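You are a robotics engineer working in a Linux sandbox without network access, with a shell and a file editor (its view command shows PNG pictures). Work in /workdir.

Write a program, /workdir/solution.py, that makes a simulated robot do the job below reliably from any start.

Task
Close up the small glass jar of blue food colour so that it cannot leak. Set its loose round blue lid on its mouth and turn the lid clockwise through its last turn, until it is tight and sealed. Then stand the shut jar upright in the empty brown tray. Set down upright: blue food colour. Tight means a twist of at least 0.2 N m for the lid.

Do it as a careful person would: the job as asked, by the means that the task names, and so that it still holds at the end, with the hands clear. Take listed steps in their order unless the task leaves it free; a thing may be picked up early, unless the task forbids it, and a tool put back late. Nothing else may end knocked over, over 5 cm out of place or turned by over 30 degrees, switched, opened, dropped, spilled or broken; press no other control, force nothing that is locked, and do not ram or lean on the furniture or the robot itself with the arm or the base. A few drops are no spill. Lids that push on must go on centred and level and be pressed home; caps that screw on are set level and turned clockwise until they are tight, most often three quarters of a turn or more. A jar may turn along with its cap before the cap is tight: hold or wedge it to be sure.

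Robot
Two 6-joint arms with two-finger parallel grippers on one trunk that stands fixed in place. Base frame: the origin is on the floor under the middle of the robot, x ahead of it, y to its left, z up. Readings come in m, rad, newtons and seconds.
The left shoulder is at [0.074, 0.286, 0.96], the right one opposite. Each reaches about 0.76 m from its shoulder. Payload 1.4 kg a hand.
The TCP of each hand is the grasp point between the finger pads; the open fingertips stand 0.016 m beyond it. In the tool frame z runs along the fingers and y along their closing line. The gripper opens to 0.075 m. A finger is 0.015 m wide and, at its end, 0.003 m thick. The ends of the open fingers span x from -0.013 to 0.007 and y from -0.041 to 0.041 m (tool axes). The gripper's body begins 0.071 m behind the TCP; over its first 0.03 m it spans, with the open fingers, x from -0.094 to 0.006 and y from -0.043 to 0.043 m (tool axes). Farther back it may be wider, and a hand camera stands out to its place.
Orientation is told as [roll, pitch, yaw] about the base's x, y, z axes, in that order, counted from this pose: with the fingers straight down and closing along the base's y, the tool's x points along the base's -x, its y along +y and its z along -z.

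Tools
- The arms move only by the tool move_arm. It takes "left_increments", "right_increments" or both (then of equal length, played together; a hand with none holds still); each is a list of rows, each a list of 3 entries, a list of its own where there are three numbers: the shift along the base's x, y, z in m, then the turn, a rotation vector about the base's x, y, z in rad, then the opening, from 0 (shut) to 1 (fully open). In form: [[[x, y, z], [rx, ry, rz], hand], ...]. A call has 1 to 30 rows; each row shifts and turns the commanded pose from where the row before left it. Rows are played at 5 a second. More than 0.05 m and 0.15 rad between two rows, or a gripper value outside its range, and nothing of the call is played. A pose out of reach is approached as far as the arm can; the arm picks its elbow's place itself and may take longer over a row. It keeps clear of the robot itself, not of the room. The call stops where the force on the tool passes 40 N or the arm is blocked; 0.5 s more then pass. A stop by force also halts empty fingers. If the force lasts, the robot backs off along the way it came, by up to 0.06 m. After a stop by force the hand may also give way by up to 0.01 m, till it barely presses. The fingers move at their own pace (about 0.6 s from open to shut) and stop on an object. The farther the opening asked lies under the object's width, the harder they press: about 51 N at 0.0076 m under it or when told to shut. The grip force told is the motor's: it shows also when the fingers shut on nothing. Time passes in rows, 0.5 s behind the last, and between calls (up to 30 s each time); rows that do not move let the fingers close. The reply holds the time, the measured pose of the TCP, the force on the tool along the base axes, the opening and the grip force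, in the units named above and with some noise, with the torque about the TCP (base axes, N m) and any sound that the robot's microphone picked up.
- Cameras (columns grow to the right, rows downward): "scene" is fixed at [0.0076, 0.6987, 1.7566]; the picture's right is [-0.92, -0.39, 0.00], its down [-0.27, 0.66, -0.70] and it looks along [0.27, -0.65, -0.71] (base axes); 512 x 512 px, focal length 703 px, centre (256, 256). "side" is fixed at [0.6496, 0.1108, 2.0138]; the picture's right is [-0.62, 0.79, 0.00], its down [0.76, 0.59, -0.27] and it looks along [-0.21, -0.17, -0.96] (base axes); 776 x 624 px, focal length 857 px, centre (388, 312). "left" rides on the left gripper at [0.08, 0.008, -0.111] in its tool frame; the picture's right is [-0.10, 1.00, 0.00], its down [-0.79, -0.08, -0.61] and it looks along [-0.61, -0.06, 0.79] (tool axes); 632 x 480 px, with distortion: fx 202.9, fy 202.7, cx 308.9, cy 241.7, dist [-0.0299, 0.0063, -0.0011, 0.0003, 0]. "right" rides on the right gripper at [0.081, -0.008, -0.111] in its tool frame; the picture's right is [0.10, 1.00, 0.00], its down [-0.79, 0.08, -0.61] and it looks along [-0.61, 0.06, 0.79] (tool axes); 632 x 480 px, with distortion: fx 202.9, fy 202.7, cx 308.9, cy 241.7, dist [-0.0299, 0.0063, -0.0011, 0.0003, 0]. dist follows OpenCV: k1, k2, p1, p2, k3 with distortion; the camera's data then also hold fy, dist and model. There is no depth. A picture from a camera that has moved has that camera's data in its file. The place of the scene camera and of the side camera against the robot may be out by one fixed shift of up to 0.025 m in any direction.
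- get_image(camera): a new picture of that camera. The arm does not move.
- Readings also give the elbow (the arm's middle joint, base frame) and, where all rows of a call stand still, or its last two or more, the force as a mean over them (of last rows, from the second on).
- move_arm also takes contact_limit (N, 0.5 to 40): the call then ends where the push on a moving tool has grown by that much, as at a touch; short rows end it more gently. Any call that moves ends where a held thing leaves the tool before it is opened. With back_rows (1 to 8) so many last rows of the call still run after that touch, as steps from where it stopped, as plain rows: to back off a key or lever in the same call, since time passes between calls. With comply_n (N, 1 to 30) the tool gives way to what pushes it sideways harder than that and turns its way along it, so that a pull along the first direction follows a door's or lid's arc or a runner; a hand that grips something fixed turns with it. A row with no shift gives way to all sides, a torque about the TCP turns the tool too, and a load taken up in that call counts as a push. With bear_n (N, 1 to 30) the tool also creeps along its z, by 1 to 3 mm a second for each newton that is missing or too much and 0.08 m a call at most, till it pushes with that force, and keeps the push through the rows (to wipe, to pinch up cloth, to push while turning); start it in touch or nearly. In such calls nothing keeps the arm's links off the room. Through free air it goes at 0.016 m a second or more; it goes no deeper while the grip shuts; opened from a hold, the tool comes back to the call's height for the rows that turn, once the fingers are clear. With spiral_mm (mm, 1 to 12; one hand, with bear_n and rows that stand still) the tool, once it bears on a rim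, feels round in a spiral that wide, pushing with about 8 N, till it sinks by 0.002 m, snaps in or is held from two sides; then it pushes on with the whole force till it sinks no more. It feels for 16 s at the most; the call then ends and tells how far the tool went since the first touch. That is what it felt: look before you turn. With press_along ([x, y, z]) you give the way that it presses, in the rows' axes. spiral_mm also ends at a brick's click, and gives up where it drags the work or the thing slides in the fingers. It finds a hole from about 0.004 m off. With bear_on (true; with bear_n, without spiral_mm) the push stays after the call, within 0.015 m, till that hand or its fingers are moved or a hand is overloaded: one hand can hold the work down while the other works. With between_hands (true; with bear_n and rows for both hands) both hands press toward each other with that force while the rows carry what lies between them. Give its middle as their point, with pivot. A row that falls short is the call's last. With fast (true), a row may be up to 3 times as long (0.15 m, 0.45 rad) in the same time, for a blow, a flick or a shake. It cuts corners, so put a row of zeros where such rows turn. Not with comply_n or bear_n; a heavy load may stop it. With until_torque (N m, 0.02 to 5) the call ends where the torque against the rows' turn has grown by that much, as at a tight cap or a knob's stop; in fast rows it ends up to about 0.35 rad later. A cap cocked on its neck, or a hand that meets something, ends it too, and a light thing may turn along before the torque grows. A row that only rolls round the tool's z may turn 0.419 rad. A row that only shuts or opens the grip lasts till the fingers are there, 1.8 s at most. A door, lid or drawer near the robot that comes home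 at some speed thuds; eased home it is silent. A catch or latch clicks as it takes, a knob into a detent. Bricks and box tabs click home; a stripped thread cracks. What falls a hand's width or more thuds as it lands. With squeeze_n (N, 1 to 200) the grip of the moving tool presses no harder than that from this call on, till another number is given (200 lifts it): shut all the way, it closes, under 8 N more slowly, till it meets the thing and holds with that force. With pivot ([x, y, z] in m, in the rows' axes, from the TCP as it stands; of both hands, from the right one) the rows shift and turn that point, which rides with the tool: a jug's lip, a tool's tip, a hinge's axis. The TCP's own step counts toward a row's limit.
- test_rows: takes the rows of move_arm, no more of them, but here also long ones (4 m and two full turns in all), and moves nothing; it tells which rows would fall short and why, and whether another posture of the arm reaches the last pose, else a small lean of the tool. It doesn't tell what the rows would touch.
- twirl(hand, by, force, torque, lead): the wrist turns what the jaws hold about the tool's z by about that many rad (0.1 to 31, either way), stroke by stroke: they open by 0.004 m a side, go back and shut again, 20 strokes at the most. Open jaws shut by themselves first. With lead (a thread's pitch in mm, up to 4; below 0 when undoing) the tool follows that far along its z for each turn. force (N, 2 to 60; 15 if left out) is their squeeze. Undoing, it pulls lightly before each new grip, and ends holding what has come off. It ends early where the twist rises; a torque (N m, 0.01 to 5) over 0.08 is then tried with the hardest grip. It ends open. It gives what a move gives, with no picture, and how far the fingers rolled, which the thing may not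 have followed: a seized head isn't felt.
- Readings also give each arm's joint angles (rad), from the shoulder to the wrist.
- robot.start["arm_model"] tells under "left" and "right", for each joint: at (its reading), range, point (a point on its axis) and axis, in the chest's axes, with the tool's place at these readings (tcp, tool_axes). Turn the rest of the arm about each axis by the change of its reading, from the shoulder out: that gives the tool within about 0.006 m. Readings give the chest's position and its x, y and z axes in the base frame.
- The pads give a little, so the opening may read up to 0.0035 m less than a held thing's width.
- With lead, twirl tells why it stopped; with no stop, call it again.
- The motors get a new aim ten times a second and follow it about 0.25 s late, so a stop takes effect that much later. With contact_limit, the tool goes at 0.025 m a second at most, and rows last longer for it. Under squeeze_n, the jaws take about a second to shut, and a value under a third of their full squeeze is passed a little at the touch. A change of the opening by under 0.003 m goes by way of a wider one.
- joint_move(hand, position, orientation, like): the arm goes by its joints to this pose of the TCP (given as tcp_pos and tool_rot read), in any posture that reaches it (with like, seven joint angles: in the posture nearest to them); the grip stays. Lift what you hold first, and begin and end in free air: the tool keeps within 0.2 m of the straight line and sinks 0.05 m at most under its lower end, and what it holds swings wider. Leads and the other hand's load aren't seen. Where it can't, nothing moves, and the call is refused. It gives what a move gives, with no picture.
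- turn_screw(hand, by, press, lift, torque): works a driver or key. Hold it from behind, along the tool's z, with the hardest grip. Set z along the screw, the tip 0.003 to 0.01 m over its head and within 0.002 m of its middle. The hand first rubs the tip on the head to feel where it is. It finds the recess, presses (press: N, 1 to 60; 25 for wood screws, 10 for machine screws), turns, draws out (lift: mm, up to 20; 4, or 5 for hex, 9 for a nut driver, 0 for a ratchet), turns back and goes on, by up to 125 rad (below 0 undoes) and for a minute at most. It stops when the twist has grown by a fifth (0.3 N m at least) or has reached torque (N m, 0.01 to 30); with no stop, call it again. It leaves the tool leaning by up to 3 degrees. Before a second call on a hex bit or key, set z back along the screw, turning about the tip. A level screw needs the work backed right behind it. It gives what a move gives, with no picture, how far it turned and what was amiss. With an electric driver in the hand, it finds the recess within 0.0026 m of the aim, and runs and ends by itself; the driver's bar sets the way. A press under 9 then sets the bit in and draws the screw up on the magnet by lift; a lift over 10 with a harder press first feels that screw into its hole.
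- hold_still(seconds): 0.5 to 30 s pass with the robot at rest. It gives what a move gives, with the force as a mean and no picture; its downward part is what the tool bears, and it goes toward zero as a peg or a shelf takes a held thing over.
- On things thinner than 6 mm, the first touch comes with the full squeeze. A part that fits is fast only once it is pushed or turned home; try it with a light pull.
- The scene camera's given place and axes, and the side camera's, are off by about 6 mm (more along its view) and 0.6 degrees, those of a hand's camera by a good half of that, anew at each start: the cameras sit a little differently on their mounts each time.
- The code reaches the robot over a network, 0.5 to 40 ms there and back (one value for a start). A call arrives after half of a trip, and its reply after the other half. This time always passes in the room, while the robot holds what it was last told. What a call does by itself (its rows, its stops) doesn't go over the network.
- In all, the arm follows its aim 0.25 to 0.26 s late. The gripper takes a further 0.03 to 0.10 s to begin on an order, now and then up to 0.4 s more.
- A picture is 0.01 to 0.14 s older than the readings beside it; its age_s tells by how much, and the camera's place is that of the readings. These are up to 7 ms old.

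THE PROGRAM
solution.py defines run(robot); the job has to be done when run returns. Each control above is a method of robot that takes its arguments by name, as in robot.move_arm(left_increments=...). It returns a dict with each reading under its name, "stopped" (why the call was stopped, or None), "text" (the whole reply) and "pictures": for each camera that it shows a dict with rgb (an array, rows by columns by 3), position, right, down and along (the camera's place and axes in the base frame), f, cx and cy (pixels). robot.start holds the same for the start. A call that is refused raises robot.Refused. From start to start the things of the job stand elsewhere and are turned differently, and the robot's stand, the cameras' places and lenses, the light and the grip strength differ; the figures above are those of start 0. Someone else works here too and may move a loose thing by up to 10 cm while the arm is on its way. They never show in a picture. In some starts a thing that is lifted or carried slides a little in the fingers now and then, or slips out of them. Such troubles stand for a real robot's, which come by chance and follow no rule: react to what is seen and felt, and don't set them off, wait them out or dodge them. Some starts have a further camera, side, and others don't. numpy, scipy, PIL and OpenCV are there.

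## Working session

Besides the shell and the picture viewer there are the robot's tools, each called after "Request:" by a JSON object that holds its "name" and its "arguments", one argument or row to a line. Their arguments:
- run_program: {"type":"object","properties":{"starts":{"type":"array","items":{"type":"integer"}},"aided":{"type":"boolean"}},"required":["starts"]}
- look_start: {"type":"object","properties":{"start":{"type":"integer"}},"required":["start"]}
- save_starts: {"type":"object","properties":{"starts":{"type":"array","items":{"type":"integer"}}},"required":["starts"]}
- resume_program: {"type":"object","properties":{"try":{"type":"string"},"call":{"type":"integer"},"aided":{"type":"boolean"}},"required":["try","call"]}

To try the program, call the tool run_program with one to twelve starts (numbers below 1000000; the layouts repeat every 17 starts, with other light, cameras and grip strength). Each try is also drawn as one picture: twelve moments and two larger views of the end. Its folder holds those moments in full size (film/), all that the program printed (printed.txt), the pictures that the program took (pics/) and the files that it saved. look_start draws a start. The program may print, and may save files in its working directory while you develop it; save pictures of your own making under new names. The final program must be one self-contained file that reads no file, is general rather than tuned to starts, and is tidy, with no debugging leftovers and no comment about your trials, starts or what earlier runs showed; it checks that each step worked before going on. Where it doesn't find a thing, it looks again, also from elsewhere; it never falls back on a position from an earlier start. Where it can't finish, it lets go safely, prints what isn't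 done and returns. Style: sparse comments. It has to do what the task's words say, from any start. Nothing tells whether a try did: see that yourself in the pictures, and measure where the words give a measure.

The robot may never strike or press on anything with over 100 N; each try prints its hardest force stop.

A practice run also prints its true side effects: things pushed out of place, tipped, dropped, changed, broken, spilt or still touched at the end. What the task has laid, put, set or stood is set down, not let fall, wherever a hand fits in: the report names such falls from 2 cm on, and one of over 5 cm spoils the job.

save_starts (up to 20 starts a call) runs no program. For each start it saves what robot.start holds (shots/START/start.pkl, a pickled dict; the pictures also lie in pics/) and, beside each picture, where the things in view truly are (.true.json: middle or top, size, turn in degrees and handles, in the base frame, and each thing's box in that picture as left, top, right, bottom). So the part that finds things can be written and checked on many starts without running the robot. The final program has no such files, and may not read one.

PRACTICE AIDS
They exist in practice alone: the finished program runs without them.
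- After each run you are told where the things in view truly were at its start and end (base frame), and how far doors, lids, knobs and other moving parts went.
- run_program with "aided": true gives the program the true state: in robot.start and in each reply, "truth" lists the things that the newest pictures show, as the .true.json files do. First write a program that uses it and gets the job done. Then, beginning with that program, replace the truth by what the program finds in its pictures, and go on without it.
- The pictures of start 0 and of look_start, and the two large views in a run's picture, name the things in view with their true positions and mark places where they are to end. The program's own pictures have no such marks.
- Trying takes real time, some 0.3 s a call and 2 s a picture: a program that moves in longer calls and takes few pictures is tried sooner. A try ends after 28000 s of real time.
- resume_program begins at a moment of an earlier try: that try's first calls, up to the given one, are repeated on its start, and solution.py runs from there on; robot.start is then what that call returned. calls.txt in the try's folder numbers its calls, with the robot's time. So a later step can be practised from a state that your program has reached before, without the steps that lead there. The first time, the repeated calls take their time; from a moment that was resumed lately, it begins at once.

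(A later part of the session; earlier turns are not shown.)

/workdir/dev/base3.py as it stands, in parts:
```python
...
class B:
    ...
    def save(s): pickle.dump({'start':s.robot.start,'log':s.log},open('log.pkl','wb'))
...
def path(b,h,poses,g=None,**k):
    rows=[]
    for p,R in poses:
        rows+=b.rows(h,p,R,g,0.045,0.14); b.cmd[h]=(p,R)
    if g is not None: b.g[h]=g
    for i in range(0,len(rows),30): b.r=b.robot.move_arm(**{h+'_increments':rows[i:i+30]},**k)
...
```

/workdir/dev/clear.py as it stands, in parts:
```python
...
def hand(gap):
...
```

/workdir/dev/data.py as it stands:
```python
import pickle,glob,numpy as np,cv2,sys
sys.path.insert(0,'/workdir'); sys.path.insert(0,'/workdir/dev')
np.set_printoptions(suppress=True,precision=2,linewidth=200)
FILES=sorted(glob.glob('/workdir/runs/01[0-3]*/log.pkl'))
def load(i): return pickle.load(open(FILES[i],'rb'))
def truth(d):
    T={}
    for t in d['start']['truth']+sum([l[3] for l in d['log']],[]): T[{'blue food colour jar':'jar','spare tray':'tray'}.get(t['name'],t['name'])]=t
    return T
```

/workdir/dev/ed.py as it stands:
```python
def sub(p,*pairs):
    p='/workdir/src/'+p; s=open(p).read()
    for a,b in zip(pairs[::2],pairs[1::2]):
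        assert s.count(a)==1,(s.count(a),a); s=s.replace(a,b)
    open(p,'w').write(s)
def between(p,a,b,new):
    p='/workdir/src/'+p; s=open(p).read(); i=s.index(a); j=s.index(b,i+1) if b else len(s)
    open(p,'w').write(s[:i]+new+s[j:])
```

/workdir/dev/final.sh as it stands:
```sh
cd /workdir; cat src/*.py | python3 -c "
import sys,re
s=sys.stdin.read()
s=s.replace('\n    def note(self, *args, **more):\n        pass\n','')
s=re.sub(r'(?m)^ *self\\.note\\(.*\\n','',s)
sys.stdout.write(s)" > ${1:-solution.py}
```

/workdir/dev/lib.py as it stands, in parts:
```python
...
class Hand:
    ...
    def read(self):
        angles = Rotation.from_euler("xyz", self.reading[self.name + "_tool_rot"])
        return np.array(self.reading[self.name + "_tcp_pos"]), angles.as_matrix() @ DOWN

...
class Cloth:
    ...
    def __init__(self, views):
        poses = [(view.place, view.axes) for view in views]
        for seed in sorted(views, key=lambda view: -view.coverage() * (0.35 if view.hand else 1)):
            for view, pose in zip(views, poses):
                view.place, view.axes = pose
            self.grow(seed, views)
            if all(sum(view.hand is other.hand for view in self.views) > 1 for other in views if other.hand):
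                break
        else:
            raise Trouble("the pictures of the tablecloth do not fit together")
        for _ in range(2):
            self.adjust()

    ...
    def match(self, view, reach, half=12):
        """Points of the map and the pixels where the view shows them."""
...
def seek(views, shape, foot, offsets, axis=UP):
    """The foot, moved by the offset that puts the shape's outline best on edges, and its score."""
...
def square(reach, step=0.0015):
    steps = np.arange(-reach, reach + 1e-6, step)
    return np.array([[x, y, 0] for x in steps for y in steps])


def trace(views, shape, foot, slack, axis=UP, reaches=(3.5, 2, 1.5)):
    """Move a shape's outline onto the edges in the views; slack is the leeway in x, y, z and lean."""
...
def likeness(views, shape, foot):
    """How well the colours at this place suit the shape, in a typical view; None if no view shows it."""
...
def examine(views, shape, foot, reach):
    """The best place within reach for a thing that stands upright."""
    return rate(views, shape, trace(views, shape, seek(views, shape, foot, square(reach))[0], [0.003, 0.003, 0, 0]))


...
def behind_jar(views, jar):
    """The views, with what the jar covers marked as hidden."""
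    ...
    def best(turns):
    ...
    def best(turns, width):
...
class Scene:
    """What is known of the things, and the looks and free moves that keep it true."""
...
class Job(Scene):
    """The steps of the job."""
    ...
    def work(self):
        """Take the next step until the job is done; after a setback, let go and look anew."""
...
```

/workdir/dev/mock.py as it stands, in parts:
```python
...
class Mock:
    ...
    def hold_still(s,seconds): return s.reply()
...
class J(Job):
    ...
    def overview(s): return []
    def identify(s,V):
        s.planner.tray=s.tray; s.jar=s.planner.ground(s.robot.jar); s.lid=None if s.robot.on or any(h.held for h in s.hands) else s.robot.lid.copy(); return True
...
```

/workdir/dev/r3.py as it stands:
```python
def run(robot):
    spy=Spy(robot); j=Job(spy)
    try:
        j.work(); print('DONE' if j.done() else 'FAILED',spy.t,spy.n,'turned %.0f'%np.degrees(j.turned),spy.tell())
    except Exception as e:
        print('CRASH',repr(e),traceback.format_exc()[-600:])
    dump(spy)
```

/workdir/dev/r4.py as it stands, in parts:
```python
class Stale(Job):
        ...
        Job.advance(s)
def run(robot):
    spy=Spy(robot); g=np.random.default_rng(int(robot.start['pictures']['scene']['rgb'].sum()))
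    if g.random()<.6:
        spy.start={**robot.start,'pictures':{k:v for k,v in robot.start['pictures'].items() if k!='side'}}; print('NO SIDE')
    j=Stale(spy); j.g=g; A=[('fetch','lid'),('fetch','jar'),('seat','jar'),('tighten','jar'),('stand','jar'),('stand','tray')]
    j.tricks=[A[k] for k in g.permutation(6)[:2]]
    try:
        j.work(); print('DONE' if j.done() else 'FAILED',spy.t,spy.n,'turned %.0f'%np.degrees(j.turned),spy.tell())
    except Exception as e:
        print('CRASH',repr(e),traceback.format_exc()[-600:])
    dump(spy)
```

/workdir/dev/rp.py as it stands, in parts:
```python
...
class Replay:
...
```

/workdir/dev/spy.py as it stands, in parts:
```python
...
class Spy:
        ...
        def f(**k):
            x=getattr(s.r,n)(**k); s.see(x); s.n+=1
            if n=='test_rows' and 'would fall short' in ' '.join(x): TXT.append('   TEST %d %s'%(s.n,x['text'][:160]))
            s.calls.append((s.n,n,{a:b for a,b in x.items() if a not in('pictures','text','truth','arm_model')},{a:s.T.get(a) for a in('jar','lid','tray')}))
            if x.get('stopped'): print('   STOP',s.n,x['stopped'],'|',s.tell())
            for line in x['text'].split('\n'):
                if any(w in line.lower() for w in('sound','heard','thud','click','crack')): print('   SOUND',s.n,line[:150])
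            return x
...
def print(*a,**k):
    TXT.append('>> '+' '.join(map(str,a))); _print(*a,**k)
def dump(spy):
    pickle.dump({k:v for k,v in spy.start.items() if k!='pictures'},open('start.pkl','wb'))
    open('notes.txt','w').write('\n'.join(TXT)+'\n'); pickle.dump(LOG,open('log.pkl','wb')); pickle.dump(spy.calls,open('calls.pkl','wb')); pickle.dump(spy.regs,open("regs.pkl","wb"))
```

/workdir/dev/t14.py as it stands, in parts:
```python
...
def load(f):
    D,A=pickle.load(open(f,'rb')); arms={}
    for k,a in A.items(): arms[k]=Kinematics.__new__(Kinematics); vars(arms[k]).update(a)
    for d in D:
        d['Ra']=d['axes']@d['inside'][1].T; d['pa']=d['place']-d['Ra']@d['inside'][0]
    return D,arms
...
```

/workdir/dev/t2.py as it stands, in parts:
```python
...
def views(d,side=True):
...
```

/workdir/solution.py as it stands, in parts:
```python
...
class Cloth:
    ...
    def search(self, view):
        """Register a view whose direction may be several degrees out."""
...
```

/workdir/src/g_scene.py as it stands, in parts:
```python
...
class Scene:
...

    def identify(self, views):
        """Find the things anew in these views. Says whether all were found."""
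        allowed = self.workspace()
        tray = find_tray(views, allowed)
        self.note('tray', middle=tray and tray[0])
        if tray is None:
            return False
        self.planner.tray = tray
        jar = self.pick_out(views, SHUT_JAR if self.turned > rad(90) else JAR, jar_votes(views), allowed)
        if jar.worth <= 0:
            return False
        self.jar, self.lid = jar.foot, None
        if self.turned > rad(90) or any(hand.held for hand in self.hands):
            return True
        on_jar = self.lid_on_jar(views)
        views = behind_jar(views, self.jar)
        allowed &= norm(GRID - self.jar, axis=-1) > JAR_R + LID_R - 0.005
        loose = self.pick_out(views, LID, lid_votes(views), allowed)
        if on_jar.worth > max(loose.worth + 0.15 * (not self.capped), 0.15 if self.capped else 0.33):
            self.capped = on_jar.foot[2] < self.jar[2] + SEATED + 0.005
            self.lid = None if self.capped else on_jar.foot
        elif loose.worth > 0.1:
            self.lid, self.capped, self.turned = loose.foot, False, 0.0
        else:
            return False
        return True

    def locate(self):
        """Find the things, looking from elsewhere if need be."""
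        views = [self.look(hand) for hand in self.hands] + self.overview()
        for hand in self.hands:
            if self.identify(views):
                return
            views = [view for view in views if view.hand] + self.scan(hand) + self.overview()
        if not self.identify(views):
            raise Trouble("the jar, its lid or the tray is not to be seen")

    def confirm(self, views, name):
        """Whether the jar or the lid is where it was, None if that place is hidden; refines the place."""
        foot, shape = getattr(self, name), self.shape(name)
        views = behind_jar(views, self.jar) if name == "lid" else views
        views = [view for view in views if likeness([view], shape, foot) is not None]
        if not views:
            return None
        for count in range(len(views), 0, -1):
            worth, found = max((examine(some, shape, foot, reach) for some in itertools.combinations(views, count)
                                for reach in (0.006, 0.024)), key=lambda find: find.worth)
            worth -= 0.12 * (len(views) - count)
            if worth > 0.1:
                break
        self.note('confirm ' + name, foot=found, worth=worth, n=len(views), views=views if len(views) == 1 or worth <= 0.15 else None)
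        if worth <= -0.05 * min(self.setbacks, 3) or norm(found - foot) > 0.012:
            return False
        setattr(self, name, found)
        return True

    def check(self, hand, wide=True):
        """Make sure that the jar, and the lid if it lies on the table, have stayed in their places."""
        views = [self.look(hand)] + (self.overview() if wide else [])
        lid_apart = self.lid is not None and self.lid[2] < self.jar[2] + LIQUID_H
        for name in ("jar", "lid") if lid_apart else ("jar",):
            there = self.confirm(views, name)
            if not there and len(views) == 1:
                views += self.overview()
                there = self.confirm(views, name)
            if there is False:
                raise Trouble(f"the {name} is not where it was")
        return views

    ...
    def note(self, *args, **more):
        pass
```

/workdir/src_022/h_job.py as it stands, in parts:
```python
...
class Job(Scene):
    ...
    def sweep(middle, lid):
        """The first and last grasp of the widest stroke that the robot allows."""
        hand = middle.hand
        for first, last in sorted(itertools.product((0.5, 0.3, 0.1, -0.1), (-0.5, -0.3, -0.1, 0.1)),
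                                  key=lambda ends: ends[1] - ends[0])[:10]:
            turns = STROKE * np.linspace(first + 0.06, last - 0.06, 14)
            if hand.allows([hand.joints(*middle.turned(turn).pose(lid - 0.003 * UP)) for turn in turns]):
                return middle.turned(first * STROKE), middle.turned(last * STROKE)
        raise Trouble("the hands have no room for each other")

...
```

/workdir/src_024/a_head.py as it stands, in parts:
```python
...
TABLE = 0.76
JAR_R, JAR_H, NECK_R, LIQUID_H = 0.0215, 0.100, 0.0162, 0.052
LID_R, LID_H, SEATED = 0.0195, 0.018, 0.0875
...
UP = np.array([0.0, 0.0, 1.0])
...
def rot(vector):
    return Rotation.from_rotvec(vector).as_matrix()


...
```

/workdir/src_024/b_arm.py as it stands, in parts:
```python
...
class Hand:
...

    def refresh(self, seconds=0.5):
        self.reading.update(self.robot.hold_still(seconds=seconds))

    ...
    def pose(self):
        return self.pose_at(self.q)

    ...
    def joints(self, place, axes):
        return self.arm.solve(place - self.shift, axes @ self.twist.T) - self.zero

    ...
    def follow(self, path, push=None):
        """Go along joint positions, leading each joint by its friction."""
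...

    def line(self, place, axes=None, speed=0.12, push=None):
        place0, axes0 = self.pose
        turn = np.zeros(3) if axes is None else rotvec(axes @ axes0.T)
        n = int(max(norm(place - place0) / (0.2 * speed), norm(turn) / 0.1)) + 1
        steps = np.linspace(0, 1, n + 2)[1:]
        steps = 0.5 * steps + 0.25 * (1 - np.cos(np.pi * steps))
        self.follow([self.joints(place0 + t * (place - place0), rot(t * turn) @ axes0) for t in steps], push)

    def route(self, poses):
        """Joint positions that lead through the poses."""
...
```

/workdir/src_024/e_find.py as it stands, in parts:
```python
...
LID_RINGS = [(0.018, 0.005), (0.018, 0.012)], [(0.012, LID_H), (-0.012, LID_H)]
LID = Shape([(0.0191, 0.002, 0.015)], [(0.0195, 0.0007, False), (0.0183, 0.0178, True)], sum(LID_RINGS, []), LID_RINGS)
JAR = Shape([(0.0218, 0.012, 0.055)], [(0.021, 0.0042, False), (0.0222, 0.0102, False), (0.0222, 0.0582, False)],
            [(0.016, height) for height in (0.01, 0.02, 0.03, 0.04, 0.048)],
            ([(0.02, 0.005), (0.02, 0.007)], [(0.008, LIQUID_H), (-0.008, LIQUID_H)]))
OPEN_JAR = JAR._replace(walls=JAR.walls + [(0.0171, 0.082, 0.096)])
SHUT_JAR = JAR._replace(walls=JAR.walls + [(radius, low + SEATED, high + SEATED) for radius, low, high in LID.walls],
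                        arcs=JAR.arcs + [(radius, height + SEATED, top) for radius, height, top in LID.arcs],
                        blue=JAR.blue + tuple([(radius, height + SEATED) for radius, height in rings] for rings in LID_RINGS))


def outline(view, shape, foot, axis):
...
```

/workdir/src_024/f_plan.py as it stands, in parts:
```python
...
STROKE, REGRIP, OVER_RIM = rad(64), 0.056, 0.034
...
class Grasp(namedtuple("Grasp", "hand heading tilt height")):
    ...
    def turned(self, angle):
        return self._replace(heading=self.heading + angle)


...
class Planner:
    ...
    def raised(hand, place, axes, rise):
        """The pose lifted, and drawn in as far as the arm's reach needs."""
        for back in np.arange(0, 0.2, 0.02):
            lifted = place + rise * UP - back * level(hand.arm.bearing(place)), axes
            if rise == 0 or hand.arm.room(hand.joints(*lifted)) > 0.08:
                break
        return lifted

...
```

```bash
cd /workdir; sed -n 1,24p runs/026_start57/notes.txt | cut -c1-120; echo; sed -n 1,26p runs/026_start52/notes.txt | cut -c1-120;  python3 - <<'EOF'
import glob,cv2,numpy as np
from PIL import Image
def row(run,names):
    return np.hstack([cv2.resize(np.array(Image.open(f).convert('RGB')),(480,400)) for f in names])
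for run in('026_start57','026_start52'): print(sorted(f.split('/')[-1] for f in glob.glob(f'/workdir/runs/{run}/pics/*.png'))[15:45])
EOF
```

```text
30 #28 tray middle=[290. 164. 760.] | J [532 -77 810] y-25 t0 L [ 658 -177  769] y-45 t0
30 #28 find j foot=[535. -77. 760.] worth=0.37 score=0.68 | J [532 -77 810] y-25 t0 L [ 658 -177  769] y-45 t0
30 #28 lid_on t=[534.1 -78.3 840.4] ax[1.5 0.4] f0.67 like=-0.12 | J [532 -77 810] y-25 t0 L [ 658 -177  769] y-45 t0
30 #28 find l foot=[ 660. -177.  760.] worth=0.40 score=0.75 | J [532 -77 810] y-25 t0 L [ 658 -177  769] y-45 t0
>> STALE fetch lid [-1. 28.  0.]
30 #28 seating m=(0.94 r+14/36 r+25/36 [535. -77. 860.] 0.12) | J [532 -77 810] y-25 t0 L [ 658 -177  769] y-45 t0
48 #35 confirm jar foot=[535. -78. 760.] worth=-0.40 n=1 | J [532 -77 810] y-25 t0 L [ 658 -177  769] y-45 t0
>> Looking again, as the jar is not where it was.
52 #43 tray middle=[290. 164. 760.] | J [532 -77 810] y-25 t0 L [ 658 -177  769] y-45 t0
52 #43 find j foot=[ 652. -171.  760.] worth=0.02 score=0.21 | J [532 -77 810] y-25 t0 L [ 658 -177  769] y-45 t0
52 #43 lid_on t=[ 660.5 -160.2  864.6] ax[3.  2.8] f0.42 like=-0.19 | J [532 -77 810] y-25 t0 L [ 658 -177  769] y-45 t0
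52 #43 find l foot=[548. -57. 760.] worth=0.20 score=0.39 | J [532 -77 810] y-25 t0 L [ 658 -177  769] y-45 t0
57 #45 seating m=(0.94 r+26/36 r+12/36 [ 652. -171.  860.] 0.12) | J [532 -77 810] y-25 t0 L [ 658 -177  769] y-45 t0
62 #52 confirm jar foot=[ 656. -168.  760.] worth=-0.19 n=3 | J [532 -77 810] y-25 t0 L [ 658 -177  769] y-45 t0
>> Looking again, as the jar is not where it was.
68 #60 tray middle=[290. 164. 760.] | J [532 -77 810] y-25 t0 L [ 658 -177  769] y-45 t0
68 #60 find j foot=[535. -77. 760.] worth=0.43 score=0.54 | J [532 -77 810] y-25 t0 L [ 658 -177  769] y-45 t0
68 #60 lid_on t=[528.5 -80.5 843. ] ax[-1.5  1.3] f0.56 like=0.27 | J [532 -77 810] y-25 t0 L [ 658 -177  769] y-45 t0
68 #60 find l foot=[ 660. -178.  760.] worth=0.48 score=0.74 | J [532 -77 810] y-25 t0 L [ 658 -177  769] y-45 t0
73 #62 seating m=(0.94 r+12/36 r+25/36 [535. -77. 860.] 0.12) | J [532 -77 810] y-25 t0 L [ 658 -177  769] y-45 t0
78 #69 confirm jar foot=[535. -77. 760.] worth=0.29 n=1 | J [532 -77 810] y-25 t0 L [ 658 -177  769] y-45 t0
78 #69 confirm lid foot=[ 659. -178.  760.] worth=0.45 n=2 | J [532 -77 810] y-25 t0 L [ 658 -177  769] y-45 t0
81 #73 confirm jar foot=[535. -77. 760.] worth=0.36 n=1 | J [532 -77 810] y-25 t0 L [ 658 -177  769] y-45 t0
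81 #73 confirm lid foot=[ 660. -177.  760.] worth=0.50 n=1 | J [532 -77 810] y-25 t0 L [ 658 -177  769] y-45 t0

31 #28 tray middle=[336. 244. 760.] | J [465  71 810] y-33 t0 L [622 -71 769] y-45 t0
31 #28 find j foot=[464.  70. 760.] worth=0.30 score=0.70 | J [465  71 810] y-33 t0 L [622 -71 769] y-45 t0
31 #28 find j foot=[460.  75. 760.] worth=0.01 score=0.24 | J [465  71 810] y-33 t0 L [622 -71 769] y-45 t0
31 #28 find j foot=[454.  65. 760.] worth=0.05 score=0.19 | J [465  71 810] y-33 t0 L [622 -71 769] y-45 t0
31 #28 lid_on t=[463.4  67.  843. ] ax[-5.1  9.4] f0.63 like=0.06 | J [465  71 810] y-33 t0 L [622 -71 769] y-45 t0
31 #28 find l foot=[621. -72. 760.] worth=0.46 score=0.78 | J [465  71 810] y-33 t0 L [622 -71 769] y-45 t0
>> STALE fetch lid [ 44. -24.   0.]
31 #28 seating m=(0.82 r+19/42 r+42/42 [464.  70. 860.] 0.12) | J [465  71 810] y-33 t0 L [622 -71 769] y-45 t0
49 #35 confirm jar foot=[464.  71. 760.] worth=0.30 n=2 | J [465  71 810] y-33 t0 L [622 -71 769] y-45 t0
49 #35 confirm lid foot=[656. -76. 760.] worth=-2.42 n=3 | J [465  71 810] y-33 t0 L [622 -71 769] y-45 t0
>> Looking again, as the lid is not where it was.
54 #43 tray middle=[336. 244. 760.] | J [465  71 810] y-33 t0 L [622 -71 769] y-45 t0
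54 #43 find j foot=[464.  70. 760.] worth=0.24 score=0.62 | J [465  71 810] y-33 t0 L [622 -71 769] y-45 t0
54 #43 find j foot=[462.  76. 760.] worth=0.11 score=0.24 | J [465  71 810] y-33 t0 L [622 -71 769] y-45 t0
54 #43 find j foot=[465.  61. 760.] worth=0.09 score=0.21 | J [465  71 810] y-33 t0 L [622 -71 769] y-45 t0
54 #43 lid_on t=[464.5  70.5 840.3] ax[0.4 7. ] f0.72 like=0.07 | J [465  71 810] y-33 t0 L [622 -71 769] y-45 t0
54 #43 find l foot=[621. -72. 760.] worth=0.41 score=0.73 | J [465  71 810] y-33 t0 L [622 -71 769] y-45 t0
54 #43 find l foot=[625. -73. 760.] worth=0.13 score=0.27 | J [465  71 810] y-33 t0 L [622 -71 769] y-45 t0
54 #43 find l foot=[623. -77. 760.] worth=0.12 score=0.27 | J [465  71 810] y-33 t0 L [622 -71 769] y-45 t0
60 #45 seating m=(0.94 r+22/36 r+42/36 [464.  70. 860.] 0.12) | J [465  71 810] y-33 t0 L [622 -71 769] y-45 t0
66 #52 confirm jar foot=[455.  62. 760.] worth=0.27 n=1 | J [465  71 810] y-33 t0 L [622 -71 769] y-45 t0
>> Looking again, as the jar is not where it was.
70 #60 tray middle=[336. 244. 760.] | J [465  71 810] y-33 t0 L [622 -71 769] y-45 t0
70 #60 find j foot=[465.  70. 760.] worth=0.30 score=0.58 | J [465  71 810] y-33 t0 L [622 -71 769] y-45 t0
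70 #60 find j foot=[465.  61. 760.] worth=0.03 score=0.18 | J [465  71 810] y-33 t0 L [622 -71 769] y-45 t0
70 #60 find j foot=[454.  62. 760.] worth=0.25 score=0.17 | J [465  71 810] y-33 t0 L [622 -71 769] y-45 t0
['031_left.png', '038_right.png', '039_scene.png', '040_side.png', '044_right.png', '046_left.png', '047_scene.png', '048_side.png', '057_right.png', '058_scene.png', '059_side.png', '063_right.png', '066_left.png', '067_scene.png', '068_side.png', '076_right.png', '077_scene.png', '078_side.png', '082_right.png', '095_right.png', '096_scene.png', '097_side.png', '104_right.png', '106_left.png', '122_right.png', '124_left.png', '135_right.png', '136_scene.png', '137_side.png', '141_right.png']
['031_left.png', '038_right.png', '039_scene.png', '040_side.png', '044_right.png', '046_left.png', '048_scene.png', '049_side.png', '058_right.png', '059_scene.png', '060_side.png', '064_right.png', '066_left.png', '067_scene.png', '068_side.png', '077_right.png', '078_scene.png', '079_side.png', '083_right.png', '084_scene.png', '085_side.png', '105_right.png', '106_scene.png', '107_side.png', '113_right.png', '115_left.png', '116_scene.png', '117_side.png', '121_right.png', '122_scene.png']
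```

```bash
cd /workdir; cp -r src src_026; cd dev; cat > t33.py <<'EOF'
from rp import *
import lib,time
from lib import *
np.set_printoptions(suppress=True,precision=1,linewidth=200)
src=open('r4.py').read(); exec(src[:src.index('def run(')])
OUT=[]; lib.print=lambda *a:None
oc=Scene.confirm; oi=Scene.identify
def confirm(s,views,name):
    foot,shape=getattr(s,name),s.shape(name); V=behind_jar(views,s.jar) if name=='lid' else views
    V=[v for v in V if likeness([v],shape,foot) is not None]; C=[]
    for c in range(len(V),0,-1):
        for some in itertools.combinations(V,c):
            for reach in(.006,.024):
                t=trace(some,shape,seek(some,shape,foot,square(reach))[0],[.003,.003,0,0])
                C.append((tuple(V.index(v) for v in some),reach,t.fit,[likeness([v],shape,t.foot) for v in some],t.foot))
    r=oc(s,views,name); T=s.robot.T[name]
    OUT.append(dict(run=RUN,n=s.robot.n,name=name,capped=s.capped,foot=foot,true=T and np.array(T['centre']),C=C,cams=[v.hand.name if v.hand else 'fixed' for v in V],res=r))
    return r
Scene.confirm=confirm
for run in sorted(sum((glob.glob('/workdir/runs/'+p) for p in sys.argv[2:]),[])):
    RUN=os.path.basename(run); R=Replay(RUN)
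    if RUN[:3]=='024': j=Job(R)
    else:
        g=np.random.default_rng(int(R.start['pictures']['scene']['rgb'].sum()))
        if g.random()<.6: R.start['pictures'].pop('side')
        j=Stale(R); j.g=g; A=[('fetch','lid'),('fetch','jar'),('seat','jar'),('tighten','jar'),('stand','jar'),('stand','tray')]
        j.tricks=[A[k] for k in g.permutation(6)[:2]]
    try: j.work(); e='ok'
    except End as x: e=x
    sys.stderr.write('%s %s %d/%d\n'%(RUN,e,R.n,len(R.C))); pickle.dump(OUT,open(sys.argv[1],'wb'))
EOF
export OMP_NUM_THREADS=1; (python3 t33.py /tmp/c1.pkl '024*' '025_start3[5-8]' >/dev/null 2>/tmp/o1 &  python3 t33.py /tmp/c2.pkl '026*' '025_start4*' >/dev/null 2>/tmp/o2; wait); cat /tmp/o1 /tmp/o2
```

```text
024_start22 ok 343/343
024_start23 ok 400/400
024_start24 ok 376/376
024_start25 ok 357/357
024_start26 ok 330/330
024_start27 ok 291/291
024_start28 ok 336/336
024_start30 diverged at 342: move_arm vs hold_still 342/371
024_start31 ok 542/542
024_start34 ok 315/315
025_start35 ok 380/380
025_start36 ok 361/361
025_start37 ok 395/395
025_start38 ok 343/343
025_start40 ok 350/350
025_start41 ok 393/393
025_start43 ok 384/384
025_start46 ok 411/411
025_start49 ok 439/439
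026_start39 ok 406/406
026_start48 ok 450/450
026_start50 ok 385/385
026_start51 ok 372/372
026_start52 ok 437/437
026_start53 ok 351/351
026_start54 ok 442/442
026_start55 ok 350/350
026_start56 ok 362/362
026_start57 ok 401/401
```

```bash
cd /workdir; python3 - <<'EOF'
import glob,cv2,numpy as np
from PIL import Image
def row(run,names):
    return np.hstack([cv2.resize(np.array(Image.open(f'/workdir/runs/{run}/pics/{f}.png').convert('RGB')),(560,440)) for f in names])
Image.fromarray(np.vstack([row('026_start57',['038_right','039_scene','040_side']),row('026_start52',['058_right','059_scene','060_side'])])).save('/tmp/a.png')
EOF
```

```text
(no output)
```

View /tmp/a.png

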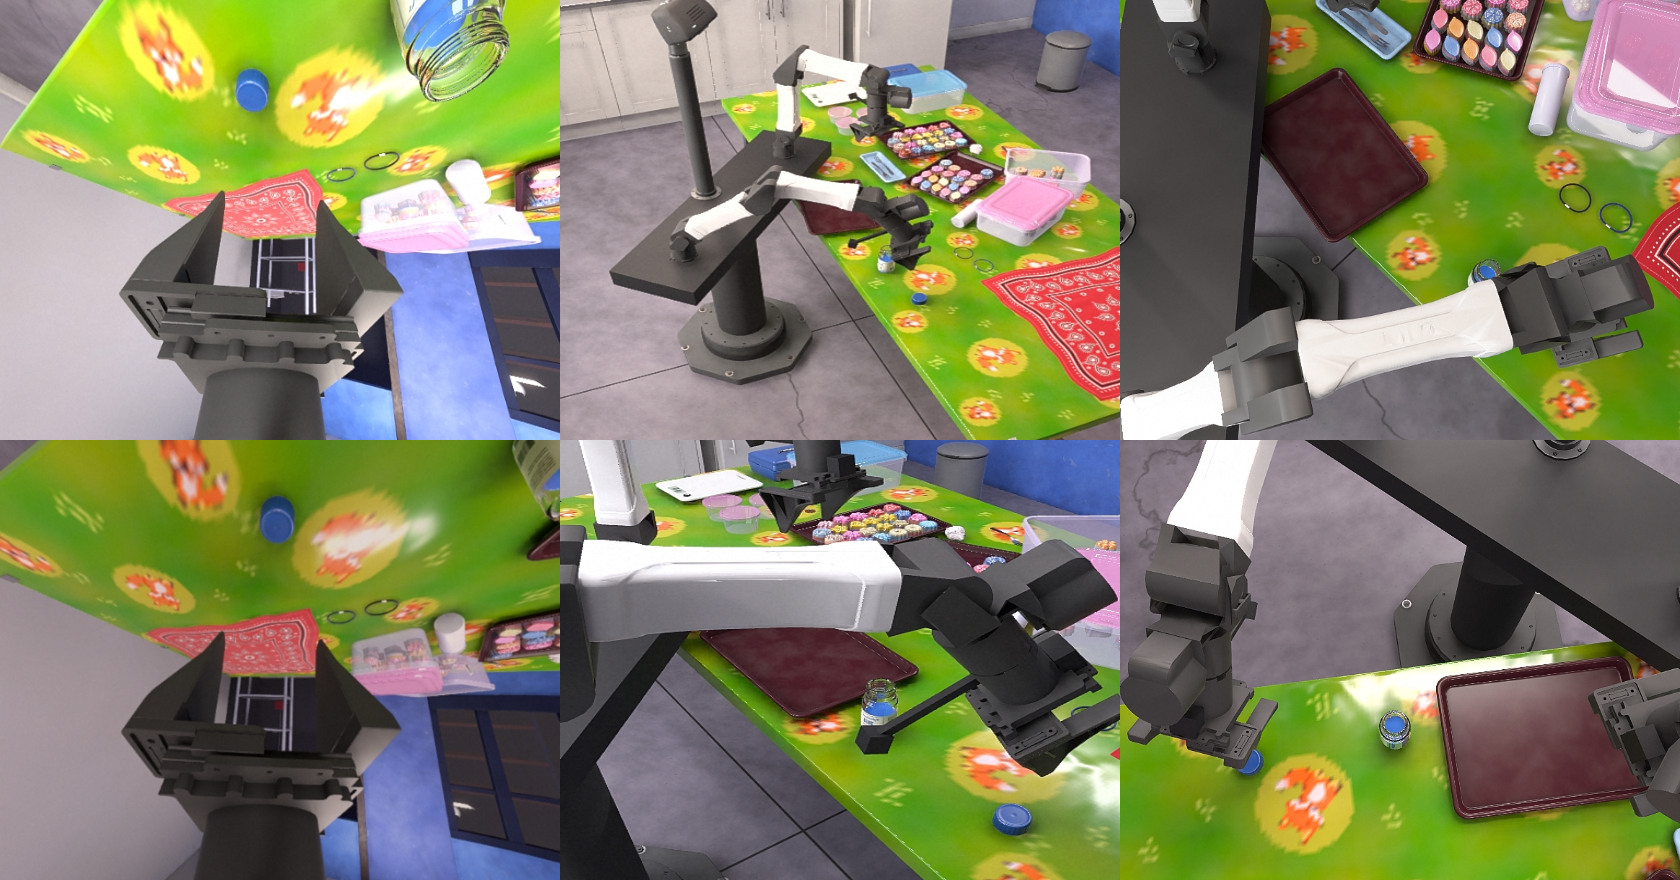

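```bash
cd /workdir/dev; cat > t34.py <<'EOF'
import pickle,numpy as np
np.set_printoptions(suppress=True,precision=2)
norm=np.linalg.norm
D=[d for f in('/tmp/c1.pkl','/tmp/c2.pkl') for d in pickle.load(open(f,'rb')) if d['true'] is not None and d['C']]
def worth(c):
    L=[l for l in c[3] if l is not None]; return min(c[2]-.5,2*((np.median(L) if L else 0)-.2))
def old(d):
    n=len(d['cams'])
    for k in range(n,0,-1):
        c=max((c for c in d['C'] if len(c[0])==k),key=worth); w=worth(c)-.12*(n-k)
        if w>.1: break
    return w,c[4]
def new(b,r,stop=.1):
  def f(d):
    n=len(d['cams']); best=(-9,0,None)
    for k in range(n,0,-1):
        for c in d['C']:
            if len(c[0])==k:
                w=worth(c)-.12*(n-k); best=max(best,(w+b*(norm(c[4]-d['foot'])<r),w,c[4]),key=lambda x:x[0])
        if best[1]>stop: break
    return best[1:]
  return f
for name,f in[('old',old)]+[('new %s %s %s'%a,new(*a)) for a in((0,.004,.1),(.1,.004,.1),(.15,.004,.1),(.2,.004,.1),(.2,.005,.1),(.3,.004,.1),(.2,.004,.2))]:
    fa=[];miss=[];bad=[];E=[]
    for d in D:
        w,p=f(d); ok=w>0 and norm(p-d['foot'])<=.012; e0=norm((d['foot']-d['true'])[:2]); e=norm((p-d['true'])[:2]); tag='%s#%d'%(d['run'][2:].replace('_start','/'),d['n'])
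        if not ok and e0<.009: fa.append(tag+'(%.2f)'%w)
        if ok and e>.006: bad.append(tag+'(%.0f>%.0f w%.2f)'%(e0*1e3,e*1e3,w))
        if ok: E.append(e)
    print(name,len(D),'mean %.2f'%(np.mean(E)*1e3),'\n   alarms',*fa,'\n   bad',*bad)
EOF
python3 t34.py
```

```text
old 530 mean 1.92 
   alarms 6/52#52(0.27) 6/57#35(-0.40) 
   bad 4/23#35(1>10 w0.07) 6/52#69(1>12 w0.29) 6/52#75(12>14 w0.20) 6/53#173(2>7 w0.16)
new 0 0.004 0.1 530 mean 1.92 
   alarms 6/52#52(0.27) 6/57#35(-0.40) 
   bad 4/23#35(1>7 w0.08) 6/52#69(1>12 w0.29) 6/52#75(12>14 w0.20) 6/53#173(2>7 w0.16)
new 0.1 0.004 0.1 530 mean 1.92 
   alarms 6/52#52(0.27) 6/57#35(-0.40) 
   bad 6/52#69(1>12 w0.29) 6/52#75(12>14 w0.20) 6/53#173(2>7 w0.16) 6/53#278(7>9 w0.20)
new 0.15 0.004 0.1 530 mean 1.92 
   alarms 6/52#52(0.27) 6/57#35(-0.40) 
   bad 6/52#69(1>12 w0.29) 6/52#75(12>14 w0.20) 6/53#173(2>7 w0.16) 6/53#278(7>9 w0.20)
new 0.2 0.004 0.1 530 mean 1.92 
   alarms 6/52#52(0.27) 6/57#35(-0.40) 
   bad 6/52#69(1>12 w0.29) 6/52#75(12>14 w0.20) 6/53#173(2>7 w0.16) 6/53#278(7>9 w0.20)
new 0.2 0.005 0.1 530 mean 1.92 
   alarms 6/52#52(0.27) 6/57#35(-0.40) 
   bad 6/52#69(1>12 w0.29) 6/52#75(12>14 w0.20) 6/53#173(2>7 w0.16) 6/53#278(7>9 w0.20)
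new 0.3 0.004 0.1 530 mean 1.92 
   alarms 6/52#52(0.27) 6/57#35(-0.40) 
   bad 6/52#69(1>12 w0.29) 6/52#75(12>14 w0.20) 6/53#173(2>7 w0.16) 6/53#278(7>9 w0.20)
new 0.2 0.004 0.2 530 mean 1.92 
   alarms 6/52#52(0.27) 6/57#35(-0.40) 
   bad 6/52#69(1>12 w0.29) 6/52#75(12>14 w0.20) 6/53#173(2>7 w0.16) 6/53#278(7>9 w0.20)
```

```bash
cd /workdir/dev; sed -i "s/res=r))/res=r,vis=[float(v.shows(*(lambda p:(p,v.project(p)))(outline(v,shape,foot,UP)[0])).mean()) for v in V]))/" t33.py
export OMP_NUM_THREADS=1; (python3 t33.py /tmp/c1.pkl '024*' '025_start3[5-8]' >/dev/null 2>/tmp/o1 &  python3 t33.py /tmp/c2.pkl '026*' '025_start4*' >/dev/null 2>/tmp/o2; wait)
cat > t35.py <<'EOF'
exec(open('t34.py').read().split('for name,f in')[0])
for d in D:
    tag='%s#%d'%(d['run'][2:].replace('_start','/'),d['n'])
    if tag in('6/52#52','6/57#35','4/23#35','6/52#69','6/52#75','6/53#173','6/53#278') and d['name']=='jar':
        print(tag,d['cams'],np.array(d['vis']),*['%s:%.2f/%.0f'%(''.join(map(str,c[0])),worth(c),norm((c[4]-d['true'])[:2])*1e3) for c in d['C']])
for lim in(0,.4,.5,.6,.7):
    fa=[];bad=[];none=[]
    for d0 in D:
        keep=[i for i,v in enumerate(d0['vis']) if v>lim]; d=dict(d0,C=[c for c in d0['C'] if set(c[0])<=set(keep)],cams=keep)
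        tag='%s#%d'%(d['run'][2:].replace('_start','/'),d['n'])+d['name'][0]
        if not keep: none.append(tag+''.join(c[0] for c in d0['cams'])); continue
        w,p=new(0.1,.004)(d); ok=w>0 and norm(p-d['foot'])<=.012; e0=norm((d['foot']-d['true'])[:2]); e=norm((p-d['true'])[:2])
        if not ok and e0<.009: fa.append(tag+'(%.2f)'%w)
        if ok and e>.006: bad.append(tag+'(%.0f>%.0f w%.2f)'%(e0*1e3,e*1e3,w))
    print(lim,'alarms',*fa,'\n  bad',*bad,'\n  none',len(none),*none[:25])
EOF
python3 t35.py
```

```text
4/23#35 ['right', 'fixed', 'fixed'] [0.72 0.9  1.  ] 012:0.04/5 012:0.04/5 01:0.19/1 01:0.19/1 02:0.20/7 02:0.20/7 12:0.15/1 12:0.15/1 0:0.14/1 0:0.14/1 1:0.20/1 1:0.20/1 2:0.31/10 2:0.31/10
6/52#52 ['fixed'] [1.] 0:0.26/13 0:0.27/14
6/52#69 ['fixed'] [1.] 0:0.29/12 0:0.28/14
6/52#75 ['fixed', 'fixed'] [0.67 1.  ] 01:0.20/14 01:0.11/1 0:0.12/1 0:0.08/1 1:0.31/14 1:0.31/14
6/53#173 ['right'] [0.65] 0:0.16/7 0:0.16/7
6/53#278 ['right', 'fixed'] [0.64 1.  ] 01:0.05/3 01:0.05/3 0:0.32/9 0:0.32/9 1:0.38/3 1:0.38/3
6/57#35 ['fixed'] [0.72] 0:-0.40/4 0:-0.40/4
0 alarms 6/52#52j(0.27) 6/57#35j(-0.40) 
  bad 6/52#69j(1>12 w0.29) 6/52#75j(12>14 w0.20) 6/53#173j(2>7 w0.16) 6/53#278j(7>9 w0.20) 
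  none 0
0.4 alarms 6/52#52j(0.27) 6/57#35j(-0.40) 
  bad 6/52#69j(1>12 w0.29) 6/52#75j(12>14 w0.20) 6/53#173j(2>7 w0.16) 6/53#278j(7>9 w0.20) 
  none 0
0.5 alarms 6/52#52j(0.27) 6/57#35j(-0.40) 
  bad 6/52#69j(1>12 w0.29) 6/52#75j(12>14 w0.20) 6/53#173j(2>7 w0.16) 6/53#278j(7>9 w0.20) 
  none 0
0.6 alarms 4/30#53j(-0.40) 6/52#52j(0.27) 6/57#35j(-0.40) 
  bad 6/52#69j(1>12 w0.29) 6/52#75j(12>14 w0.20) 6/53#173j(2>7 w0.16) 6/53#278j(7>9 w0.20) 
  none 2 4/27#39jr 6/48#36lr
0.7 alarms 4/30#53j(-0.40) 6/52#35j(0.29) 6/52#52j(0.27) 6/57#35j(-0.40) 
  bad 6/52#69j(1>12 w0.29) 6/52#75j(12>14 w0.31) 
  none 26 4/23#206jr 4/25#177jr 4/26#137jr 4/27#39jr 4/28#142jr 4/30#170jr 4/31#107jr 4/31#344jr 4/34#131jr 5/36#164jr 5/36#263jrf 5/37#202jr 5/38#155jr 5/38#266jr 5/40#36jr 5/49#173jr 6/48#36lr 6/48#101jr 6/50#146jr 6/51#181jr 6/53#173jr 6/54#162jr 6/55#167jr 6/55#276jr 6/57#73jr
```

```bash
cd /workdir/dev; cat > e.py <<'EOF'
from ed import *
between('g_scene.py',"        for count in range(len(views), 0, -1):","    def check(self",
'''        for count in range(len(views), 0, -1):
            (worth, found), used = max(((examine(some, shape, foot, reach), some) for reach in (0.006, 0.024)
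                                        for some in itertools.combinations(views, count)), key=lambda item: item[0].worth)
            worth -= 0.12 * (len(views) - count)
            if worth > 0.1:
                break
        self.note('confirm ' + name, foot=found, worth=worth, n=len(views), views=views if len(views) == 1 or worth <= 0.15 else None)
        close_up = any(view.hand for view in used)
        if worth <= -0.05 * min(self.setbacks, 3) or norm(found - foot) > (0.012 if close_up else 0.02):
            return False
        if close_up:
            setattr(self, name, found)
        return True

''')
sub('g_scene.py','''    def identify(self, views):
        """Find the things anew in these views. Says whether all were found."""''',
'''    def identify(self, views, least=0.15):
        """Find the things anew in these views. Says whether all were found."""''',
"        if jar.worth <= 0:\n","        if jar.worth <= least:\n",
"        if not self.identify(views):\n            raise","        if not self.identify(views, 0):\n            raise")
EOF
python3 e.py; sed -i 's/def identify(s,V):/def identify(s,V,least=0):/' mock.py; sh mk.sh dev/r3.py; cd /workdir; python3 - <<'EOF'
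import glob,re,numpy as np
W=[]
for f in sorted(glob.glob('/workdir/runs/02[3-6]*/notes.txt')):
    for l in open(f):
        m=re.match(r'\d+ #(\d+) find j foot=\[(.*?)\] worth=(\S+) .*J \[(.*?)\]',l)
        if m:
            a,b=[np.array(m.group(k).split(),float)[:2] for k in(2,4)]
            if np.linalg.norm(a-b)<4: W.append((float(m.group(3)),f.split('/')[-2],m.group(1)))
print(len(W),sorted(W)[:22])
EOF
```

```text
127 [(-0.4, '025_start36', '350'), (0.04, '024_start31', '280'), (0.12, '023_start14', '780'), (0.15, '026_start56', '40'), (0.16, '024_start28', '336'), (0.2, '023_start20', '369'), (0.2, '024_start34', '315'), (0.21, '026_start48', '391'), (0.21, '026_start53', '351'), (0.23, '023_start12', '330'), (0.23, '026_start39', '329'), (0.24, '024_start30', '371'), (0.24, '025_start37', '395'), (0.24, '026_start52', '43'), (0.24, '026_start54', '442'), (0.25, '025_start49', '319'), (0.25, '025_start49', '364'), (0.25, '025_start49', '439'), (0.25, '026_start52', '358'), (0.26, '023_start14', '302'), (0.26, '026_start50', '385'), (0.26, '026_start54', '311')]
```

```bash
cd /workdir; (cd dev; OMP_NUM_THREADS=1 timeout 550 python3 mock.py base | cut -c1-8 | tr '\n' ' '); echo; sh dev/final.sh; python3 - <<'EOF'
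import ast,re,collections
s=open('/workdir/solution.py').read(); t=ast.parse(s)
print(len(s.split('\n')),max(map(len,s.split('\n'))),[i+1 for i,l in enumerate(s.split('\n')) if len(l)>125])
loads=collections.Counter()
for n in ast.walk(t):
    if isinstance(n,ast.Name) and isinstance(n.ctx,ast.Load): loads[n.id]+=1
    if isinstance(n,ast.Attribute) and isinstance(n.ctx,ast.Load): loads[n.attr]+=1
for n in ast.walk(t):
    if isinstance(n,(ast.FunctionDef,ast.ClassDef)) and not loads[n.name] and not n.name.startswith('__'): print('unused def',n.name)
    if isinstance(n,ast.Attribute) and isinstance(n.ctx,ast.Store) and not loads[n.attr]: print('unused attr',n.attr)
    if isinstance(n,ast.FunctionDef):
        L={x.id for x in ast.walk(n) if isinstance(x,ast.Name) and isinstance(x.ctx,ast.Load)}
        S={x.id for x in ast.walk(n) if isinstance(x,ast.Name) and isinstance(x.ctx,ast.Store)}|{a.arg for a in n.args.args}
        if S-L-{'_','self'}: print('unused local',n.name,S-L-{'_','self'})
        nd=len(n.args.defaults)
        if nd and n.name!='__init__':
            names=[a.arg for a in n.args.args if a.arg!='self']; used=set()
            for c in ast.walk(t):
                if isinstance(c,ast.Call) and (getattr(c.func,'attr',None)==n.name or getattr(c.func,'id',None)==n.name):
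                    k=sum(2 if isinstance(a,ast.Starred) else 1 for a in c.args); used|=set(names[:k])|{k.arg for k in c.keywords}
            if set(names[-nd:])-used: print('default never overridden',n.name,set(names[-nd:])-used)
for n in t.body:
    if isinstance(n,ast.Assign):
        for x in ast.walk(n):
            if isinstance(x,ast.Name) and isinstance(x.ctx,ast.Store) and not loads[x.id]: print('unused const',x.id)
print(re.findall(r'.*(?:note|open\(|truth|pickle|print\().*',s))
print([l for l in s.split('\n') if re.search(r'\s#|^#',l)])
print(re.findall(r'\n\n\n\n',s).__len__(), [m.group(0) for m in re.finditer(r'[^\n]\n\n?(?:def|class) \w+',s)])
EOF
```

```text
0 ok 3s  1 ok 2s  2 ok 3s  3 ok 2s  4 ok 3s  5 ok 2s  6 ok 2s  7 ok 3s  8 ok 2s  9 ok 2s  10 ok 1s 11 ok 2s 12 ok 3s 13 ok 2s 14 ok 6s 15 ok 3s 16 ok 2s 
1749 131 [706, 1049, 1070, 1101, 1617]
default never overridden trace {'reaches'}
unused def run
default never overridden refresh {'seconds'}
default never overridden line {'push'}
default never overridden aim {'within'}
default never overridden match {'half'}
unused const NECK_R
['                print(f"Looking again, as {trouble}.")', '                print(f"Could not clear the hands, as {trouble}.")', '        print("Not done: " + (", ".join(name for name, done in steps if not done) or "the last check") + ".")']
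["    # Usual size of the joints' zero errors, of a further shift and twist, and of what changes from look to look.", '# Outlines: walls (radius, from, to) and arcs (radius, height, is a top). Colours: groups of rings (radius, height).', '            # A twist that stays firm without growing means that the lid is home and a grip is slipping.']
0 []
```

```bash
cd /workdir; for n in 706 1049 1070 1101 1617; do sed -n ${n}p solution.py; done; grep -n "\.line(" solution.py | grep push
```

```text
                        blue=JAR.blue + tuple([(radius, height + SEATED) for radius, height in rings] for rings in LID_RINGS))
            holds = [(min(self.margin(holder, hold.pose(jar, away), OPEN, []) for away in (0, 0.05)), hold) for hold in holds]
            poses = [middle.turned(turn).pose(lid - 0.003 * UP) for turn in STROKE * np.linspace(first + 0.06, last - 0.06, 14)]
            path = hand.route([self.raised(hand, *end, rise) for end, rise in ((hand.pose, first), (pose, last)) if rise] + [pose])
            hand.follow([hand.joints(*first.turned(np.sign(span) * (angle + part * step)).pose(lid)) for part in (0.5, 1)], push)
```

```bash
cd /workdir/dev; cat > e.py <<'EOF'
from ed import *
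sub('a_head.py',"JAR_R, JAR_H, NECK_R, LIQUID_H = 0.0215, 0.100, 0.0162, 0.052","JAR_R, JAR_H, LIQUID_H = 0.0215, 0.100, 0.052")
sub('b_arm.py',"def line(self, place, axes=None, speed=0.12, push=None):","def line(self, place, axes=None, speed=0.12):",
"rot(t * turn) @ axes0) for t in steps], push)","rot(t * turn) @ axes0) for t in steps])",
"def refresh(self, seconds=0.5):","def refresh(self):","hold_still(seconds=seconds)","hold_still(seconds=0.5)")
sub('e_find.py','''SHUT_JAR = JAR._replace(walls=JAR.walls + [(radius, low + SEATED, high + SEATED) for radius, low, high in LID.walls],
                        arcs=JAR.arcs + [(radius, height + SEATED, top) for radius, height, top in LID.arcs],
                        blue=JAR.blue + tuple([(radius, height + SEATED) for radius, height in rings] for rings in LID_RINGS))
''','''SHUT_JAR = JAR._replace(
    walls=JAR.walls + [(radius, low + SEATED, high + SEATED) for radius, low, high in LID.walls],
    arcs=JAR.arcs + [(radius, height + SEATED, top) for radius, height, top in LID.arcs],
    blue=JAR.blue + tuple([(radius, height + SEATED) for radius, height in rings] for rings in LID_RINGS))
''')
sub('f_plan.py',"for away in (0, 0.05)), hold) for hold in holds]","for away in (0, 0.05)), hold)\n                     for hold in holds]",
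"            poses = [middle.turned(turn).pose(lid - 0.003 * UP) for turn in STROKE * np.linspace(first + 0.06, last - 0.06, 14)]\n",
"            turns = STROKE * np.linspace(first + 0.06, last - 0.06, 14)\n            poses = [middle.turned(turn).pose(lid - 0.003 * UP) for turn in turns]\n",
"            path = hand.route([self.raised(hand, *end, rise) for end, rise in ((hand.pose, first), (pose, last)) if rise] + [pose])\n",
"            over = [self.raised(hand, *end, rise) for end, rise in ((hand.pose, first), (pose, last)) if rise]\n            path = hand.route(over + [pose])\n")
sub('h_job.py',"            hand.follow([hand.joints(*first.turned(np.sign(span) * (angle + part * step)).pose(lid)) for part in (0.5, 1)], push)\n",
"            grasps = [first.turned(np.sign(span) * (angle + part * step)) for part in (0.5, 1)]\n            hand.follow([hand.joints(*grasp.pose(lid)) for grasp in grasps], push)\n")
EOF
python3 e.py; sh mk.sh; cd /workdir/dev; export OMP_NUM_THREADS=1; (timeout 560 python3 mock.py 0 85 > /tmp/m1 2>&1 & timeout 560 python3 mock.py 85 170 > /tmp/m2 2>&1; wait); cat /tmp/m1 /tmp/m2 | wc -l; cat /tmp/m1 /tmp/m2 | grep -v " ok " | cut -c1-260; cd ..; sh dev/final.sh; python3 -c "import ast;ast.parse(open('solution.py').read())"; cp -r src src_027; md5sum solution.py
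```

```text
170
56 5 L [562 106] [756 -95] [345 191] FAIL 26s seating (0.00 - - - -) !neither hand can bring the lid to the jar. seating (0.00 - - - -) !neither hand can bring the lid to the jar. seating (0.00 - - - -) !neither hand can bring the lid to the jar. seating (0.00
65 14 J [ 823 -174] [ 658 -177] [448  62] FAIL 4s seating (0.00 - - - -) !neither hand can bring the lid to the jar. seating (0.00 - - - -) !neither hand can bring the lid to the jar. seating (0.00 - - - -) !neither hand can bring the lid to the jar. seating (
116 14 J [ 823 -215] [ 658 -177] [448  62] FAIL 4s seating (0.00 - - - -) !neither hand can bring the lid to the jar. seating (0.00 - - - -) !neither hand can bring the lid to the jar. seating (0.00 - - - -) !neither hand can bring the lid to the jar. seating 
124 5 L [562 106] [711 -22] [345 191] FAIL 24s seating (0.00 - - - -) !neither hand can bring the lid to the jar. seating (0.00 - - - -) !neither hand can bring the lid to the jar. seating (0.00 - - - -) !neither hand can bring the lid to the jar. seating (0.0
163 10 L [521 -53] [731 -93] [383 204] FAIL 55s seating (0.00 - - - -) !neither hand can bring the lid to the jar. seating (0.00 - - - -) !neither hand can bring the lid to the jar. seating (0.00 - - - -) !neither hand can bring the lid to the jar. seating (0.
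2833efe2af6206822b84e281d9117392  solution.py
```

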